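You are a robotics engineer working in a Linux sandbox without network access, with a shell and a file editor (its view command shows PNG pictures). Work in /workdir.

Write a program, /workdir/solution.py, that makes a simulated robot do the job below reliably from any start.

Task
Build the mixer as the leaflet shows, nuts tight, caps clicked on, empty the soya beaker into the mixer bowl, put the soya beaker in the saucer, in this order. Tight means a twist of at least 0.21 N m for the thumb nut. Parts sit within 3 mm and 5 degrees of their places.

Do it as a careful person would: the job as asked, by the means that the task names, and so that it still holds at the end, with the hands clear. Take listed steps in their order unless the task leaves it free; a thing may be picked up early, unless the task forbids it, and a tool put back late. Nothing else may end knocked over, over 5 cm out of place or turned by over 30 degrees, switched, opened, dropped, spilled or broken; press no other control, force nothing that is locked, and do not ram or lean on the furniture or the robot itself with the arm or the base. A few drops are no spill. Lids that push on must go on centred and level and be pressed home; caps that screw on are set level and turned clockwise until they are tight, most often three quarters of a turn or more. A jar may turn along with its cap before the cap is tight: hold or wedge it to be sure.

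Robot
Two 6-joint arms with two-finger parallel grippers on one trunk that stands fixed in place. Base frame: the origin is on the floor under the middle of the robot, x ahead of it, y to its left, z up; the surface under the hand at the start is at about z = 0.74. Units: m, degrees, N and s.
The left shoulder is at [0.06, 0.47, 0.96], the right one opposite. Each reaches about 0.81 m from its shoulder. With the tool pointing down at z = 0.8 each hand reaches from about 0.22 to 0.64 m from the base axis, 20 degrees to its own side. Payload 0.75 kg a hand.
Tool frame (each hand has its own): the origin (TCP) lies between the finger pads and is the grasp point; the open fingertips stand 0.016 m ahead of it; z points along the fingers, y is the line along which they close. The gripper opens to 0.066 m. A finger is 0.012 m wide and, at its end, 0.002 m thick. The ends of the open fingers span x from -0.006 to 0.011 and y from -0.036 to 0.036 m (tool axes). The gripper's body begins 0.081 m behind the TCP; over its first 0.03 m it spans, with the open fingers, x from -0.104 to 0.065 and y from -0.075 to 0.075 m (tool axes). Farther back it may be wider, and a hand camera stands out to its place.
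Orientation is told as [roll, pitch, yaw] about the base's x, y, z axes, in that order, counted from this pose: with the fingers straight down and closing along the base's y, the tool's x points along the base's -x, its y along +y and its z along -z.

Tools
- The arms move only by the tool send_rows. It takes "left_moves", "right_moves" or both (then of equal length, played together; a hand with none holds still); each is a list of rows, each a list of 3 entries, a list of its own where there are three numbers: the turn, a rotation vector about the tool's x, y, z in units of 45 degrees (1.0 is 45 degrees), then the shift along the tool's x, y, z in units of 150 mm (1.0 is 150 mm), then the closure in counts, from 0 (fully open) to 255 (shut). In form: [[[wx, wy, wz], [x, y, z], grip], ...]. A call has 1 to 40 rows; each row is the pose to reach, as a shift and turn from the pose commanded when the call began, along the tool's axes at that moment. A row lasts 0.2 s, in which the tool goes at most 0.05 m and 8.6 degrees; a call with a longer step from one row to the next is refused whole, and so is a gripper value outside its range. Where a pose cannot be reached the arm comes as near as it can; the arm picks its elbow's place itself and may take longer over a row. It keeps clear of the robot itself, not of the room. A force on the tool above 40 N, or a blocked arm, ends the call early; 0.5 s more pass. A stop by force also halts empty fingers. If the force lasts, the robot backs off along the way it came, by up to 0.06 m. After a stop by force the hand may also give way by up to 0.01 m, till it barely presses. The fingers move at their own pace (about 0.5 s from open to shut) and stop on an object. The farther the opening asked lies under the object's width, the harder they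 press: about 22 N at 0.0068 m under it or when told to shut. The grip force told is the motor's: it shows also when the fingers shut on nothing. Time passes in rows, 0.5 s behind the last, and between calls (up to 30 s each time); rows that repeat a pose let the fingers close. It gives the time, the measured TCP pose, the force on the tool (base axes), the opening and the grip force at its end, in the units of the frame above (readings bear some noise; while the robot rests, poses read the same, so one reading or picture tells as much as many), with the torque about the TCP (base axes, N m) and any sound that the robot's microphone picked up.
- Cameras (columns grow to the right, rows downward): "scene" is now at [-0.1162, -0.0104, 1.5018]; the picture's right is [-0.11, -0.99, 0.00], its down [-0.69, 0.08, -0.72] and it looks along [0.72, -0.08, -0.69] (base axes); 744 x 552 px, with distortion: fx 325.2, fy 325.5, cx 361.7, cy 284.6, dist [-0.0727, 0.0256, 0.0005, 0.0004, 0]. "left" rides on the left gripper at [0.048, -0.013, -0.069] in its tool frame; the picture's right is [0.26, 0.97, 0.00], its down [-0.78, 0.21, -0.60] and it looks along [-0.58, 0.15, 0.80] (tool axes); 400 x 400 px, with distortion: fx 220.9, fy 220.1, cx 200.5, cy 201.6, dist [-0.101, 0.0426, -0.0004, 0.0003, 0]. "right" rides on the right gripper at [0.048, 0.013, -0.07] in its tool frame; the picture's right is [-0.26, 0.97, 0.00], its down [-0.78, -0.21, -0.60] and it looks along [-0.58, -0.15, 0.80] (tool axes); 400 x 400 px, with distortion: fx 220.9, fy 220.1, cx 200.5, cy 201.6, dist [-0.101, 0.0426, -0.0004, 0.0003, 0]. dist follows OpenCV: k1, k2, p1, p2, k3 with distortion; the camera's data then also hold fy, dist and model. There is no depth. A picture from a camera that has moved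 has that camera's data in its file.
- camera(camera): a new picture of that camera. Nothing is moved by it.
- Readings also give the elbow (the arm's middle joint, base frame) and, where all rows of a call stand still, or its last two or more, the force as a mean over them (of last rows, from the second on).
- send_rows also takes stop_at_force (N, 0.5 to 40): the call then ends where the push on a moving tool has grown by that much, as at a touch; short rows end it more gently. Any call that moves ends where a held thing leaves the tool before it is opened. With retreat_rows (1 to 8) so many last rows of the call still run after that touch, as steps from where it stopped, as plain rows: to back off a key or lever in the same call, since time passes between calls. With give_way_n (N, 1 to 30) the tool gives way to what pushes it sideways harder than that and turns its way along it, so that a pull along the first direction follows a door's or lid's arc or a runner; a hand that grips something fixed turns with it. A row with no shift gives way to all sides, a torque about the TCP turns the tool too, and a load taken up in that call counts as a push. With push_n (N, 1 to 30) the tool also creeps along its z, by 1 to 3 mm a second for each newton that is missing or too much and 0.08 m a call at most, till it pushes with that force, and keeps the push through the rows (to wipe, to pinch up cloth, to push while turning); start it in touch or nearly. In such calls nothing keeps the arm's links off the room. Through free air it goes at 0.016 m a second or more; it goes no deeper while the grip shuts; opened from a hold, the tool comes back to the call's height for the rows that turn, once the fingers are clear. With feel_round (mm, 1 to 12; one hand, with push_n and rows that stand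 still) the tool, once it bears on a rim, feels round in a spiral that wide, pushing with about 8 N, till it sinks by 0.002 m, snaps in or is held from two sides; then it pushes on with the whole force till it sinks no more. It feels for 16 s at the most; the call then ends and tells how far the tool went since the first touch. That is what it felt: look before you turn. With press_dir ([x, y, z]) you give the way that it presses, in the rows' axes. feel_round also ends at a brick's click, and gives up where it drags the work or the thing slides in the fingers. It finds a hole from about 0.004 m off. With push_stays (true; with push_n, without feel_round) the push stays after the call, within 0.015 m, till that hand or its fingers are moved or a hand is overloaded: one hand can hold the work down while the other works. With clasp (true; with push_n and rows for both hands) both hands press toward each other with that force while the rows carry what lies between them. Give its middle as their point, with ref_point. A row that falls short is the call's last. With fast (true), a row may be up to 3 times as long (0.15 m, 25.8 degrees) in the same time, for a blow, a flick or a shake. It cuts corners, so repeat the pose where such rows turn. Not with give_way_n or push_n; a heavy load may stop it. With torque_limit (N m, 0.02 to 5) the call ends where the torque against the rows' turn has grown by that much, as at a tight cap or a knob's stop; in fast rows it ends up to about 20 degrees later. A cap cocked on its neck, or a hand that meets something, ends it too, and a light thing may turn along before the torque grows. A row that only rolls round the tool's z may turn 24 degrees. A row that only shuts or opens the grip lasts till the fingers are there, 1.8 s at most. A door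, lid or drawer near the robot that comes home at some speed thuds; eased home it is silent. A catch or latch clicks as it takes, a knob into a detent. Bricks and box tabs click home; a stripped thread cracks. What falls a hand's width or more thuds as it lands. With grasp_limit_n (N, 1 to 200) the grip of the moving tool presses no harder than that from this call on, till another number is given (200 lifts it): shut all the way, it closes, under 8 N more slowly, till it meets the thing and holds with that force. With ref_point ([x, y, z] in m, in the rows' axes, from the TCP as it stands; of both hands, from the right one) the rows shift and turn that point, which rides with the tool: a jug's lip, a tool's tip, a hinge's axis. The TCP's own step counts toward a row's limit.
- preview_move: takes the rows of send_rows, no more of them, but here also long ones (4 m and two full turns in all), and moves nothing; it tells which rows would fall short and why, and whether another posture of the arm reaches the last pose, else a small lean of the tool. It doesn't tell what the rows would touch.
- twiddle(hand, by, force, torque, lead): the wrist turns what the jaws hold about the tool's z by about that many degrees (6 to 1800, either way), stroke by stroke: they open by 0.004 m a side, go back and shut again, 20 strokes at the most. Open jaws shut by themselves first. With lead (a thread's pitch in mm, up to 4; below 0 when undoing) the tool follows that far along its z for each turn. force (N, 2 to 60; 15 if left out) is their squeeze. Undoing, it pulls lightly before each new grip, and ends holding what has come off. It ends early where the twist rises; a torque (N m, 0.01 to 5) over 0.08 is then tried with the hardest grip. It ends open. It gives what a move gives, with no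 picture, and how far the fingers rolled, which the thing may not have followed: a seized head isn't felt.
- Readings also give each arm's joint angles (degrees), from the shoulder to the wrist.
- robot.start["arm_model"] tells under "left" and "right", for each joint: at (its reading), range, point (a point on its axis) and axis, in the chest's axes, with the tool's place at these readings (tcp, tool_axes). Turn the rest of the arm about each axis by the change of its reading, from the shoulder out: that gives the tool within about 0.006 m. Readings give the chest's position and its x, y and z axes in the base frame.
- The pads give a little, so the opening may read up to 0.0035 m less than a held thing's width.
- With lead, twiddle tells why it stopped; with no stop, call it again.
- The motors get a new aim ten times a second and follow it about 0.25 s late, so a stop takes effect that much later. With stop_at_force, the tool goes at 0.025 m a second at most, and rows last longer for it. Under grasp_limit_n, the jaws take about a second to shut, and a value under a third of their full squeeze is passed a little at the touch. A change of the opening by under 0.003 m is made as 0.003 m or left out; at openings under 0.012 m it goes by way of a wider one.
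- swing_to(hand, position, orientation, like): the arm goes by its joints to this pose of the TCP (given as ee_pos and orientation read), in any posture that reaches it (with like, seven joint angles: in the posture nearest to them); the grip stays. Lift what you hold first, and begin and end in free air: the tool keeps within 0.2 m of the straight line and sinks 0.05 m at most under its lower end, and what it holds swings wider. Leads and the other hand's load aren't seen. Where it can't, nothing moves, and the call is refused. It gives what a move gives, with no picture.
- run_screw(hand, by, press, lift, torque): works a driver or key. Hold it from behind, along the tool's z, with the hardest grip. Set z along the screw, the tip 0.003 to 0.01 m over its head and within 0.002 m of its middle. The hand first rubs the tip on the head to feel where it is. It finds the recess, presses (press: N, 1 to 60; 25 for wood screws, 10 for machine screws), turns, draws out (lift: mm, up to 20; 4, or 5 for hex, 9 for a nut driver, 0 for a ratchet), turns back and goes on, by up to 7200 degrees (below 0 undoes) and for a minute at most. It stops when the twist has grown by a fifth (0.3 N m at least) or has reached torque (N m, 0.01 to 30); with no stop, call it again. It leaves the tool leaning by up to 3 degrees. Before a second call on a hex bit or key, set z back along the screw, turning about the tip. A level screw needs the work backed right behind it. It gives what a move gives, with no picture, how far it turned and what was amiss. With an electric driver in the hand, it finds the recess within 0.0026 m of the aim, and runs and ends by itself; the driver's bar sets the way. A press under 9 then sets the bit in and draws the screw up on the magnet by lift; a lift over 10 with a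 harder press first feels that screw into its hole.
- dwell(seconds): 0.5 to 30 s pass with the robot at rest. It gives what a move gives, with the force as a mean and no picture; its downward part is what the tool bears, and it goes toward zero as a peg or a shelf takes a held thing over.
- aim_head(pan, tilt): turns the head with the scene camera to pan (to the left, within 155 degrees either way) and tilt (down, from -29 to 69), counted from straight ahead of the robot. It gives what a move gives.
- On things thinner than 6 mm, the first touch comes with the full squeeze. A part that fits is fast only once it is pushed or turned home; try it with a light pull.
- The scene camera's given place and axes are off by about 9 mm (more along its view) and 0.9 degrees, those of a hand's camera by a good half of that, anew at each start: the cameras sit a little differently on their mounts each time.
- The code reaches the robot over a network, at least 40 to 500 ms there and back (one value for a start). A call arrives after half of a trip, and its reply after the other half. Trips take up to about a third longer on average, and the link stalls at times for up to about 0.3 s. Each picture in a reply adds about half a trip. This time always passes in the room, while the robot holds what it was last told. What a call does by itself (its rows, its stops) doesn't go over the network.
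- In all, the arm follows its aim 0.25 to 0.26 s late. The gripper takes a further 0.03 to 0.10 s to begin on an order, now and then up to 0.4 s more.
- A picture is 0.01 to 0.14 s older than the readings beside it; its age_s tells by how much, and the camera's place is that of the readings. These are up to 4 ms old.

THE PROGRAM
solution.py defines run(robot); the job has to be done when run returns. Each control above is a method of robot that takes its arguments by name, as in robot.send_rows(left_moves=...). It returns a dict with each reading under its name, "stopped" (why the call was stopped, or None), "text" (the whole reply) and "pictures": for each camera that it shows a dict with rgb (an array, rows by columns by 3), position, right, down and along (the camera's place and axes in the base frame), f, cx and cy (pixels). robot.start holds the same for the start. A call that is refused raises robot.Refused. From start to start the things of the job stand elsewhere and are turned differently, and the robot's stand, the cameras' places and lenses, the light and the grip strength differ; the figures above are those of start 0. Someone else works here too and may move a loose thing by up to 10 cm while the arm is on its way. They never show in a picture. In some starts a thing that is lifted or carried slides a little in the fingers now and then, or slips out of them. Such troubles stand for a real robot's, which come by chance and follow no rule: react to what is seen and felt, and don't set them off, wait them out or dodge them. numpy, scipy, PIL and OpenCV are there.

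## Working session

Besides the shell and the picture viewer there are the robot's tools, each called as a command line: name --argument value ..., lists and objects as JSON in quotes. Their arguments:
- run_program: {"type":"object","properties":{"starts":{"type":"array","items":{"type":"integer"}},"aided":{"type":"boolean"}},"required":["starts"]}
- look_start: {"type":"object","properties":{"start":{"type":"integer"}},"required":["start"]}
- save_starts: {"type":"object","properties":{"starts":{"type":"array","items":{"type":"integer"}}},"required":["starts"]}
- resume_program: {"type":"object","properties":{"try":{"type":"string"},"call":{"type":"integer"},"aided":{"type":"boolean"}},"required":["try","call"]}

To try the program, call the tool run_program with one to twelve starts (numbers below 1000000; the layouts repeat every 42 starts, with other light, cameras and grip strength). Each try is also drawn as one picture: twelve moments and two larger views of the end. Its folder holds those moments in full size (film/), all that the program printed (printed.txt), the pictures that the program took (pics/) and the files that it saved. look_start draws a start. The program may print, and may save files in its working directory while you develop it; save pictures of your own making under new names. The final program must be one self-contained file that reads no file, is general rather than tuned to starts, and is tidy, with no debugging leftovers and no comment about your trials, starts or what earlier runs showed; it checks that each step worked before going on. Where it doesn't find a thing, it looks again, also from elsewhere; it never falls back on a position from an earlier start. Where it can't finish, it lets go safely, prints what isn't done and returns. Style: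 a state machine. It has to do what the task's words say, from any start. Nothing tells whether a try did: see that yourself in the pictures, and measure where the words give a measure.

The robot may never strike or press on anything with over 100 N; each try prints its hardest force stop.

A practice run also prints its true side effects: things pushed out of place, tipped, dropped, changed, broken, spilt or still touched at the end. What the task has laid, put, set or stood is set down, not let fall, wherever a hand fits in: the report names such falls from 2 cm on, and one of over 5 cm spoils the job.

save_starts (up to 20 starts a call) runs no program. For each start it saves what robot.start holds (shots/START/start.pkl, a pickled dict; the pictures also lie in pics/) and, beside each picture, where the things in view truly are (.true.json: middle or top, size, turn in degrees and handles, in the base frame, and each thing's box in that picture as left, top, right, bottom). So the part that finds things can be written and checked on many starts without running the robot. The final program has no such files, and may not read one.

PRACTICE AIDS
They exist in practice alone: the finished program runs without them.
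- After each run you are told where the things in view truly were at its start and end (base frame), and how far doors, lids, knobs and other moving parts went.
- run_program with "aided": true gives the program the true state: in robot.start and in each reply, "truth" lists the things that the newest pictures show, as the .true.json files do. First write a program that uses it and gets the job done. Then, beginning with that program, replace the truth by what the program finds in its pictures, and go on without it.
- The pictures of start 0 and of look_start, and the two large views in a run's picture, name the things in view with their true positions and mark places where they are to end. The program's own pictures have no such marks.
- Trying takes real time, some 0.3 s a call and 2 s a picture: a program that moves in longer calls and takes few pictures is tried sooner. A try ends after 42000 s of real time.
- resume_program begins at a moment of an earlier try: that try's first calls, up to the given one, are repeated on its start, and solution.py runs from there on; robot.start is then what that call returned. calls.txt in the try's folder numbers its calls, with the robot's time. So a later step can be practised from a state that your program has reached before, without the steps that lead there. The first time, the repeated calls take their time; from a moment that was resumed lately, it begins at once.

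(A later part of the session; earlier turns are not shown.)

```bash
cd /workdir && cat src/l_walk.py src/m_pour.py; sed -n 125,192p src/d_parts.py; cat dev/build.py; head -30 solution.py
```

```text
# ---------------------------------------------------------------------------
# Walking the stand, by its posts, to where the right hand can work on it from straight above
# ---------------------------------------------------------------------------

# The stand is heavy, but a pull across one post swings it easily about the other, and a slanting pull also
# makes that other one creep after. A swing is told by the pulled post's end (1 or -1), the turn, the creep
# as a share of the arc, and the stand's places (x, y, heading) on the way.
Swing = namedtuple("Swing", "end turn creep places")
POST = POST_X * MM
PLATE = np.array([0.145, 0.075])
SWINGS = np.array([(end, sense * turn * DEG, creep) for end in (1, -1) for sense in (1, -1)
                   for turn, creep in ((6, 0), (11, 0), (17, 0), (24, 0), (32, 0), (41, 0), (17, 0.35), (32, 0.35))])


def along(angles):
    return np.stack([np.cos(angles), np.sin(angles)], -1)


def place_of(T):
    return np.r_[T[:2, 3], heading(T[:, 0])]


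def pose_at(place):
    return pose(rot_z(place[2]), np.r_[place[:2], TABLE_Z])


def post_at(places, end):
    return places[..., :2] + POST * along(places[..., 2]) * np.asarray(end)[..., None]


def swung(place, end, turn, creep):
    end, turn = np.asarray(end)[..., None], np.asarray(turn)[..., None]
    crept = 2 * POST * np.abs(turn) * np.asarray(creep)[..., None] * along(place[2] + turn[..., 0] / 2)
    middle = place[:2] + end * (crept + POST * (along(place[2] + turn[..., 0]) - along(place[2])))
    return np.concatenate([middle, place[2] + turn], -1)


def pull_heading(place, swing):
    """The way in which the post has to be pulled at a place."""
    return place[2] + np.pi * (swing.end < 0) + np.sign(swing.turn) * (np.pi / 2 - np.arctan(2 * swing.creep))


def swing_made(place, end, shift):
    """The turn and the creep that go with a shift of the pulled post."""
    spoke = 2 * POST * end * along(place[2])
    gained = norm(spoke + shift) / norm(spoke)
    turn = wrap(heading(spoke + shift) - heading(spoke)) * (1 + gained) / 2
    return turn, (gained - 1) / max(abs(turn), 2 * DEG)


def plate_distances(places, points):
    """How far the points lie outside the stand's plate, for each of its places."""
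    off, axis = points - places[..., None, :2], along(places[..., None, 2])
    beyond = np.abs(np.stack([(off * axis).sum(-1), (off * axis[..., ::-1] * [-1, 1]).sum(-1)], -1)) - PLATE
    return np.linalg.norm(np.maximum(beyond, 0), axis=-1)


def unhandiness(places, left, right):
    """How badly places suit the work: both posts are for the right hand, the middle for the left as well.
    But first of all the posts have to leave the way of the wrist to a far part that they block."""
    posts = post_at(places[..., None, :], [1, -1])
    reach = np.linalg.norm(posts - right.shoulder[:2], axis=-1)
    across = np.linalg.norm(places[..., :2] - left.shoulder[:2], axis=-1)
    excess = [(reach - 0.515) / 0.03, (reach - 0.54) / 0.008, (0.31 - posts[..., 0]) / 0.02, (across[..., None] - 0.68) / 0.04]
    for thing in right.world.blocked[:1]:
        inward = unit(min((hand.shoulder[:2] - thing.middle[:2] for hand in (left, right)), key=norm))
        excess = [0.1 * term for term in excess] + [
            (0.13 - np.linalg.norm(posts - thing.middle[:2] - back * inward, axis=-1)) / 0.01 for back in (0.08, 0.18)]
    return sum((np.maximum(term, 0) ** 2).sum(-1) for term in excess)


def pull_costs(hand, places, end):
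    """How awkward it is to pull a post at these places; an arm reaches less far for a pull along itself."""
    posts = post_at(places, end)
    off = posts - hand.shoulder[:2]
    radial = np.abs((unit(off) * along(places[..., 2] + np.pi / 2)).sum(-1))
    beyond = np.linalg.norm(off, axis=-1) - (0.72 - 0.07 * soft(radial, 0.5, 1))
    return np.where((beyond < 0) & (posts[..., 0] > 0.27), soft(beyond, -0.06, 0), np.inf)


def plan_walks(hands, stand):
    """Walks, best first, as their cost, their swings and the things that have to make way."""
    world, start = stand.world, place_of(stand.pose)
    things, outlines = [thing for thing in world.standing(stand) if thing.loose], []
    for thing in things:
        points = apply(thing.pose, thing.shape.cloud)
        points = points[points[:, 2] < TABLE_Z + 0.14, :2]
        outlines.append(points[np.unique(np.round(points / 0.02), axis=0, return_index=True)[1]].astype(np.float32))
    bother = np.array([{"bridge": 3, "bowl": 4}.get(thing.name, 1.5) if thing.kind.pinches else 1e3 for thing in things])
    stubborn = np.array([thing.stubborn for thing in things])
    berths = np.where((bother < 1e3) & (stubborn == 0), 0.026, 0.014)
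    bother += stubborn ** 2
    beam, taken = [(0.0, start, [], np.zeros(len(things), bool))], set()
    walks, (end, turn, creep) = [(unhandiness(start, *hands), [], beam[0][3])], SWINGS.T
    gaps = np.array([plate_distances(start, outline).min() for outline in outlines])
    for depth in range(8):
        steps, margins = [], np.clip(gaps - 2 * MM, MM, berths + 0.003 * min(depth, 3))
        for spent, place, swings, hit in beam:
            places = np.stack([swung(place, end, turn * share, creep) for share in (0, 0.25, 0.5, 0.75, 1)], 1)
            cost = spent + 1 + 0.5 * np.abs(turn) + (6 + 3 * stand.stubborn) * creep
            cost += np.min([pull_costs(hand, places, end[:, None]).max(1) for hand in hands], 0)
            corners = places[:, -1, 0] - np.abs(along(places[:, -1, 2])) @ PLATE
            ranks = cost + 2 * np.log1p(unhandiness(places[:, -1], *hands))
            steps += [[ranks[k], cost[k], hit, swings + [Swing(*SWINGS[k], places[k])]]
                      for k in np.flatnonzero(np.isfinite(cost) & (corners > world.table[0, 0] + 0.01))]
        swept = np.array([step[3][-1].places[1:] for step in steps], np.float32).reshape(-1, 4, 3)
        room = np.hstack([[plate_distances(batch, outline).min((1, 2)) for outline in outlines]
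                          for batch in np.array_split(swept, 1 + len(swept) // 200)]).T
        for step, hit in zip(steps, room < margins):
            step[2] = step[2] | hit
            step[0] += step[2] @ bother
        beam = []
        for rank, spent, hit, swings in sorted(steps, key=first):
            place = swings[-1].places[-1]
            walks.append((spent + hit @ bother + unhandiness(place, *hands), swings, hit))
            cell = tuple(np.round(place / [0.015, 0.015, 0.1]))
            if rank < 1e3 and cell not in taken and len(beam) < 200:
                taken.add(cell)
                beam.append((spent, place, swings, hit))
        if not beam or min(beam, key=first)[0] > min(walks, key=first)[0]:
            break
    return [(cost, swings, list(itertools.compress(things, hit)))
            for cost, swings, hit in sorted(walks, key=first)[:400] if cost < 1e3]


def plan_pull(hands, stand, swing, *gone):
    """The hand and the tool's first pose for a swing, with the post crossing a finger that pushes it; or None."""
    obstacles, options = stand.world.obstacles(stand, *gone), []
    obstacles.add(BARE_POST, pose(p=np.r_[post_at(swing.places[0], -swing.end), TABLE_Z]))
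    posts, ahead = post_at(swing.places, swing.end), pull_heading(swing.places[2], swing)
    leans = 30, 45, 58, -30, -45, -58
    for skew_angle, side, lean, height in itertools.product(range(-45, 46, 15), (90, -90), leans, (0.06, 0.085)):
        R = rot_z(ahead + (side + skew_angle) * DEG) @ rot_y(lean * DEG) @ TOOL_DOWN
        poses = [pose(R, np.r_[post, TABLE_Z + height] - R @ [PAD_X, 0, -2 * MM]) for post in posts]
        poses = np.array([backed(poses[0], 0.05)] + poses)
        for hand in hands:
            cost = hand.strain(poses).max() + 0.3 * hand.view_cost(poses[1]) + (skew_angle / 40) ** 2 + 10 * height
            options.append((cost + 1.5 * stand.failures(R), hand, poses))
    for cost, hand, poses in sorted(options, key=first):
        if cost < 12 and all(hand.clearance(obstacles, T, 0.034) > 0.012 for T in poses):
            return hand, poses[1]
    return None


def pull(hand, stand, swing, grasp):
    """Takes the post and draws it round the other one, pushing harder only as long as it lags."""
    local = inv(stand.pose) @ grasp
    hand.set_grip(0.034)
    stand.failed.append(grasp[:3, :3])
    hand.travel(backed(stand.pose @ local, 0.05))
    shown = hand.look(stand) or hand.look(stand)
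    hand.move(backed(stand.pose @ local, 0.025))
    hand.check()
    if not hand.look(stand) and not shown:
        stand.known = False
        raise Setback("the stand is not where it was seen")
    hand.move(stand.pose @ local, 0.01)
    hand.settle(stand.pose @ local, across=2 * MM, along=3 * MM, lean=2 * DEG, tries=2)
    hand.check()
    hand.set_grip(0, 2)
    try:
        if not 3 * MM < hand.gap < 12 * MM:
            raise Setback("the fingers did not close on the post")
        start, place, sense = hand.pose, place_of(stand.pose), np.sign(swing.turn)
        force, turned, stops = 0.0, 0.0, 0
        stand.failed, stand.missed, stand.stubborn = [], 0, stand.stubborn + bool(swing.creep)
        for _ in range(8 + int(abs(swing.turn) / (2 * DEG))):
            aim = sense * min(abs(swing.turn), sense * turned + 4.5 * DEG)
            goal = swung(place, swing.end, aim, swing.creep)
            shift, ahead = post_at(goal, swing.end) - post_at(place, swing.end), along(pull_heading(goal, swing))
            hand.bear(hand.readings_for(nudged(start, np.r_[shift, 0, 0, 0, 0])), force * np.r_[ahead, 0], np.zeros(3))
            turned = swing_made(place, swing.end, (hand.pose - start)[:2, 3])[0]
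            force = 0.0 if hand.stopped else np.clip(force + 45 * sense * (aim - turned), 0, 26)
            stops += bool(hand.stopped)
            if sense * (swing.turn - turned) < DEG or stops > 1 or hand.gap < 3 * MM:
                break
        hand.relax(3)
        place = swung(place, swing.end, *swing_made(place, swing.end, (hand.pose - start)[:2, 3]))
        A = np.eye(6)
        A[:3, 3:] = skew(np.r_[along(place[2]) * POST * swing.end, 0])
        stand.reset(stand.estimator, pose_at(place), A @ variances([5, 5, 0.2], [0.05, 0.05, 1.5 + 5 * abs(turned)]) @ A.T)
    finally:
        hand.set_grip(0.04, 2)
        hand.withdraw(0.05)
# ---------------------------------------------------------------------------
# Pouring from the beaker into the bowl, beside the bridge
# ---------------------------------------------------------------------------

TILTS = np.array([0, 20, 40, 58, 75, 92, 108, 123, 138]) * DEG
LIP = np.array([27.9, 0, 85]) * MM
SPINS = np.array([pose(rot_z(angle * DEG)) for angle in range(0, 360, 15)])


def tipped_poses(tilt):
    """The beaker's poses on the stand at a tilt, its lip over the bowl and its x toward the lip, with their costs."""
    poses, costs = [], []
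    for side, toward, height in itertools.product((1, -1), SPINS[:, :3, :3], np.arange(98, 200, 11) * MM):
        outward, R = toward[1, 0] * side, toward @ rot_y(tilt)
        lip = np.array([-0.022 * toward[0, 0], side * (0.05 - 0.009 * outward), height])
        if tilt < 70 * DEG or height < 0.15 and outward < 0.55:
            poses.append(pose(R, lip - R @ LIP))
            costs.append((12 * (height - 0.098) + 0.3 * max(outward, 0)) * (0.15 + (tilt > 70 * DEG)))
    return np.array(poses), np.array(costs)


def pours(hand, beaker, stand, hold):
    """Ways to tip the beaker from upright to well over, found from the last tilt backwards.
    Best first, and one for each heading of the tool: their costs and the tool's poses."""
    obstacles = beaker.world.obstacles(beaker)
    relief, onward = Relief(obstacles), None
    for tilt in TILTS[::-1]:
        poses, costs = tipped_poses(tilt)
        clear = relief.headroom(beaker.shape, stand.pose @ poses) > 5 * MM
        tools = (stand.pose @ poses[clear, None] @ SPINS @ hold).reshape(-1, 4, 4)
        costs, q = costs[clear].repeat(len(SPINS)) + hand.strain(tools) / len(TILTS), hand.readings_for(tools)
        some = np.flatnonzero(costs < 2)
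        if onward:
            later_costs, later_q, later = onward
            jumps = cdist(q[some], later_q, "chebyshev")
            apart = cdist(tools[some, :3, 3], later[:, 0, :3, 3])
            sums = np.where((jumps < 42 * DEG) & (apart < 0.04), later_costs + 0.3 * jumps ** 2 + 2 * apart, np.inf)
            costs[some] += sums.min(1)
            follower = dict(zip(some, sums.argmin(1)))
        some = some[np.argsort(costs[some])[:np.isfinite(costs[some]).sum()]]
        some = some[relief.headroom(hand_shape(56), tools[some]) > 7 * MM][:600]
        if not len(some):
            return []
        ways = np.array([[tools[k], *later[follower[k]]] for k in some]) if onward else tools[some, None]
        onward = costs[some], q[some], ways
    facings = [round(heading(way[0, :, 1]) / (15 * DEG)) for way in ways]
    return [(costs[some[k]], ways[k]) for k in sorted(np.unique(facings, return_index=True)[1])
            if all(hand.clearance(obstacles, T, 0.055, False) > 4 * MM for T in ways[k])]


def pouring_starts(hand, beaker, stand):
    """The beaker's poses before a pour, if the hand can pour, and a function that costs the tool's poses there.
    The arm has to reach even if the beaker comes to sit a little deeper in the fingers."""
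    holds = {round(grasp.held[2, 0], 2): backed(grasp.held, -3 * MM)
             for grasp in grasps(beaker.kind, beaker.pose) if grasp.lean > 35}
    found = [(cost, way[0], hold) for hold in holds.values() for cost, way in pours(hand, beaker, stand, hold)]
    if not found:
        return [], None
    costs, axes = np.array([entry[0] for entry in found]), np.array([entry[1][:3, :3].ravel() for entry in found])

    def cost(tools):
        alike = tools[..., :3, :3].reshape(*tools.shape[:-2], 9) @ axes.T > 1 + 2 * np.cos(3 * DEG)
        return np.where(alike, costs, np.inf).min(-1)

    _, start, hold = min(found, key=first)
    return beaker.kind.alike(start @ inv(hold)), cost


def pour(hand, stand):
    """Tips the beaker slowly over the bowl, rocks it, and rights it again."""
    beaker = hand.held
    way = next((way for _, way in pours(hand, beaker, stand, inv(beaker.local)) if hand.route(way[0])), None)
    if way is None:
        raise Setback("the beaker can't be poured as it is held")
    on_stand = inv(stand.pose) @ way @ beaker.local
    hand.travel(way[0])
    hand.look(stand, beaker)
    way = stand.pose @ on_stand @ inv(beaker.local)
    for tilt, T in zip(TILTS, way):
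        hand.move(T, 0.012 if tilt < 70 * DEG else 0.004)
        hand.check()
        hand.settle(T, across=3 * MM, along=3 * MM, lean=3 * DEG, tries=1)
    hand.follow(list(hand.readings_for(way[[-2, -1] * 3])), rest=8, contact=True)
    hand.check()
    for T in way[-2::-1]:
        hand.move(T, 0.025)
        hand.check()


def shows_beans(view, beaker):
    """Whether the beaker's floor looks mottled and paler than its own deep orange; None if it can't be seen."""
    floor = np.array([rot_z(a * DEG)[:, 0] * r * MM + UP * 8 * MM for r in range(0, 18, 2) for a in range(0, 360, 15)])
    pixels, shown = view.pixels_of(apply(beaker.pose, floor))
    shown &= ~beaker.shape.hides(apply(inv(beaker.pose), view.pose[:3, 3]), floor, -2 * MM)
    if shown.mean() < 0.6:
        return None
    red, _, blue = sample(blur(view.level, 1.2), pixels[None, shown])[0].T
    return red.std() > 0.19 * red.mean() and blue.mean() > 0.25 * red.mean() or blue.mean() > 0.55 * red.mean()
ANY_LEAN = (0, -15, 15, -30, 30, -38, 38, -45, 45, -53, 53)
ACROSS = (90, 270)


def pinches(point, width, depth, headings=ALL_ROUND, leans=ANY_LEAN, rough=False):
    return [Pinch(np.array(point) * MM, rot_z(h * DEG)[:, 0], width * MM, depth * MM, leans, rough) for h in headings]


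def low_pinches(x, z, width, headings=ALL_ROUND, rough=False):
    """For a flat thing: a leaning tool takes it higher up, to keep the fingertips off the table."""
    return (pinches((x, 0, z), width, 19 - z, headings, ANY_LEAN[:3], rough) +
            pinches((x, 0, 9), width, 12, headings, ANY_LEAN[3:], rough))


def end_pinches(length, depth):
    """By the two ends, for a short thing that lies on its side."""
    return [Pinch(UP * length / 2 * MM, UP * side, length * MM, depth * MM, ANY_LEAN, True) for side in (1, -1)]


def rim_pinches():
    """One finger inside the bowl's slanting wall and one outside."""
    return [Pinch(R @ [83 * MM, 0, 57 * MM], R @ unit([18.5, 0, -5]) * side, 2 * MM, 6 * MM, (0, -20, 20, -35, 35))
            for R in (rot_z(h * DEG) for h in ALL_ROUND) for side in (1, -1)]


class Kind:
    """period: the turn about its z after which it looks the same (0 if it is round)."""

    def __init__(self, shape, material, period, pinches=(), topples=False, vessel=False):
        self.shape, self.material, self.period = shape, material, period * DEG
        self.pinches, self.topples, self.vessel = pinches, topples, vessel

    def alike(self, T):
        """The poses in which it looks the same as at T."""
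        return [T @ pose(rot_z(a)) for a in np.arange(0, 2 * np.pi - 0.01, self.period or 15 * DEG)]


KINDS = {
    "stand": Kind(stand_shape(), "green", 180),
    "board": Kind(board_shape(), "wood", 180),
    "saucer": Kind(saucer_shape(), "blue", 90),
    "beaker": Kind(beaker_shape(), "orange", 0, pinches((0, 0, 70), 54.5, 4, leans=ANY_LEAN + (-61, 61, -68, 68)), vessel=True),
    "bridge": Kind(bridge_shape(), "green", 180,
                   pinches((0, 0, 5), 42, 13, ACROSS + (75, 105, 255, 285, 62, 118, 242, 298), (0, -12, 12, -24, 24)) +
                   [pinch for y in (-15, 15) for pinch in pinches((0, y, 5), HUB_WALL, 13, ACROSS, ANY_LEAN[:5], True)]),
    "leaflet": Kind(leaflet_shape(), "white", 360),
    "bowl": Kind(bowl_shape(), "steel", 0, rim_pinches(), vessel=True),
    "sleeve": Kind(sleeve_shape(), "black", 0, pinches((0, 0, 78), 19.6, 2) + pinches((0, 0, 62), 19.6, 2) +
                   pinches((0, 0, 62), 19.6, 11, ACROSS), True),
    "nut": Kind(nut_shape(), "brass", 0, low_pinches(0, 9, 27.5) + end_pinches(14, 10) +
                pinches((0, 0, 5.5), 27.5, 12, rough=True), True),
    "crank cap": Kind(cap_shape(10.6, 38, "red"), "red", 0, pinches((0, 0, 24), 21.2, 10) + end_pinches(38, 11), True),
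    "shaft cap": Kind(cap_shape(9, 16, "black"), "black", 0, pinches((0, 0, 9), 18, 11) + end_pinches(16, 11) +
                      pinches((0, 0, 7), 18, 12, rough=True), True),
    "paddle": Kind(paddle_shape(), "white", 90, pinches((0, 0, 96), 12, 2)),
    "crank": Kind(crank_shape(), "steel", 360,
                  low_pinches(0, 7, 24, ACROSS) + low_pinches(24, 7, 15.6, ACROSS, True) +
                  pinches((CRANK_PIN_X, 0, 23), 7.4, 9, rough=True)),
    "bush": Kind(bush_shape(), "white", 0, pinches((0, 0, 15.5), 30, 12) + end_pinches(20, 10) +
                 pinches((0, 0, 12), 30, 13, rough=True), True),
}
FOREARM = Shape(8.0).box((-38, 38), (-45, 45), (-300, 30), "black").finish()
PEG = Shape().disc(4.5, 0, 20, "wood").finish()
SILL = Shape(8.0).box((100, 300), (0, 80), (1120, 1190), "white").finish()
ELBOW_ROOM = Shape(8.0).disc(110, 0, 1, "wood").finish()
BARE_POST = Shape().disc(4, 0, POST_TOP, "steel").finish()
MIXER = (Shape().box((-145, 145), (-75, 75), (0, 13), "green").disc(88, 13, 87, "steel")
         .box((-139, 139), (-15, 15), (13, 137), "green").box((-82, 82), (-15, 15), (137, 180), "steel").finish())
import sys,glob
parts=[open(f).read().rstrip('\n')+'\n\n\n' for f in sorted(glob.glob('/workdir/src/*.py'))]
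parts+=[open(f).read().rstrip('\n')+'\n\n\n' for f in sys.argv[1:]]
open('/workdir/solution.py','w').write(''.join(parts).rstrip('\n')+'\n')
import ast,collections
names=collections.Counter()
for n in ast.parse(open('/workdir/solution.py').read()).body:
    if isinstance(n,(ast.FunctionDef,ast.ClassDef)): names[n.name]+=1
    if isinstance(n,ast.Assign):
        for t in n.targets:
            for x in ast.walk(t):
                if isinstance(x,ast.Name) and isinstance(x.ctx,ast.Store): names[x.id]+=1
d=[k for k,v in names.items() if v>1 and k not in('_','run','RESUME','UNTIL')]
if d: print('DUPLICATES',d)
exec(open('/workdir/solution.py').read(),{'__name__':'s'})
import contextlib
import functools
import itertools
from collections import Counter, namedtuple

import cv2
import numpy as np
from scipy.spatial import ConvexHull
from scipy.spatial.distance import cdist
from scipy.spatial.transform import Rotation

# ---------------------------------------------------------------------------
# Geometry
# ---------------------------------------------------------------------------

MM = 1e-3
DEG = np.pi / 180
TABLE_Z = 0.74
UP = np.array([0.0, 0.0, 1.0])
TOOL_DOWN = np.diag([-1.0, 1.0, -1.0])


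def unit(v):
    v = np.asarray(v, float)
    return v / np.maximum(np.linalg.norm(v, axis=-1, keepdims=True), 1e-12)


def norm(v):
    return float(np.linalg.norm(v))
```

```bash
cd /workdir && grep -h -c "" /dev/null; grep "slipped out" runs/0[5-8]*_start*/dev.log | cut -c6-100 | awk '{print $1,$2,$5,$6}' | tr '\n' ';'; echo
```

```text
0
051_start71/dev.log: 295 paddle slipped;054_start88/dev.log: 504 nut slipped;054_start89/dev.log: 647 nut slipped;055_start88/dev.log: 503 nut slipped;062_start8/dev.log: 394 bridge slipped;062_start8/dev.log: 622 nut slipped;063_start12/dev.log: 339 bridge slipped;063_start19/dev.log: 493 bridge slipped;070_start47/dev.log: 72 nut slipped;072_start130/dev.log: 689 crank slipped;072_start63/dev.log: 488 bridge slipped;072_start64/dev.log: 359 bridge slipped;079_start44/dev.log: 992 beaker slipped;084_start188/dev.log: 57 bridge slipped;084_start192/dev.log: 985 crank slipped;086_start198/dev.log: 51 bridge slipped;087_start206/dev.log: 221 crank slipped;087_start206/dev.log: 304 nut slipped;
```

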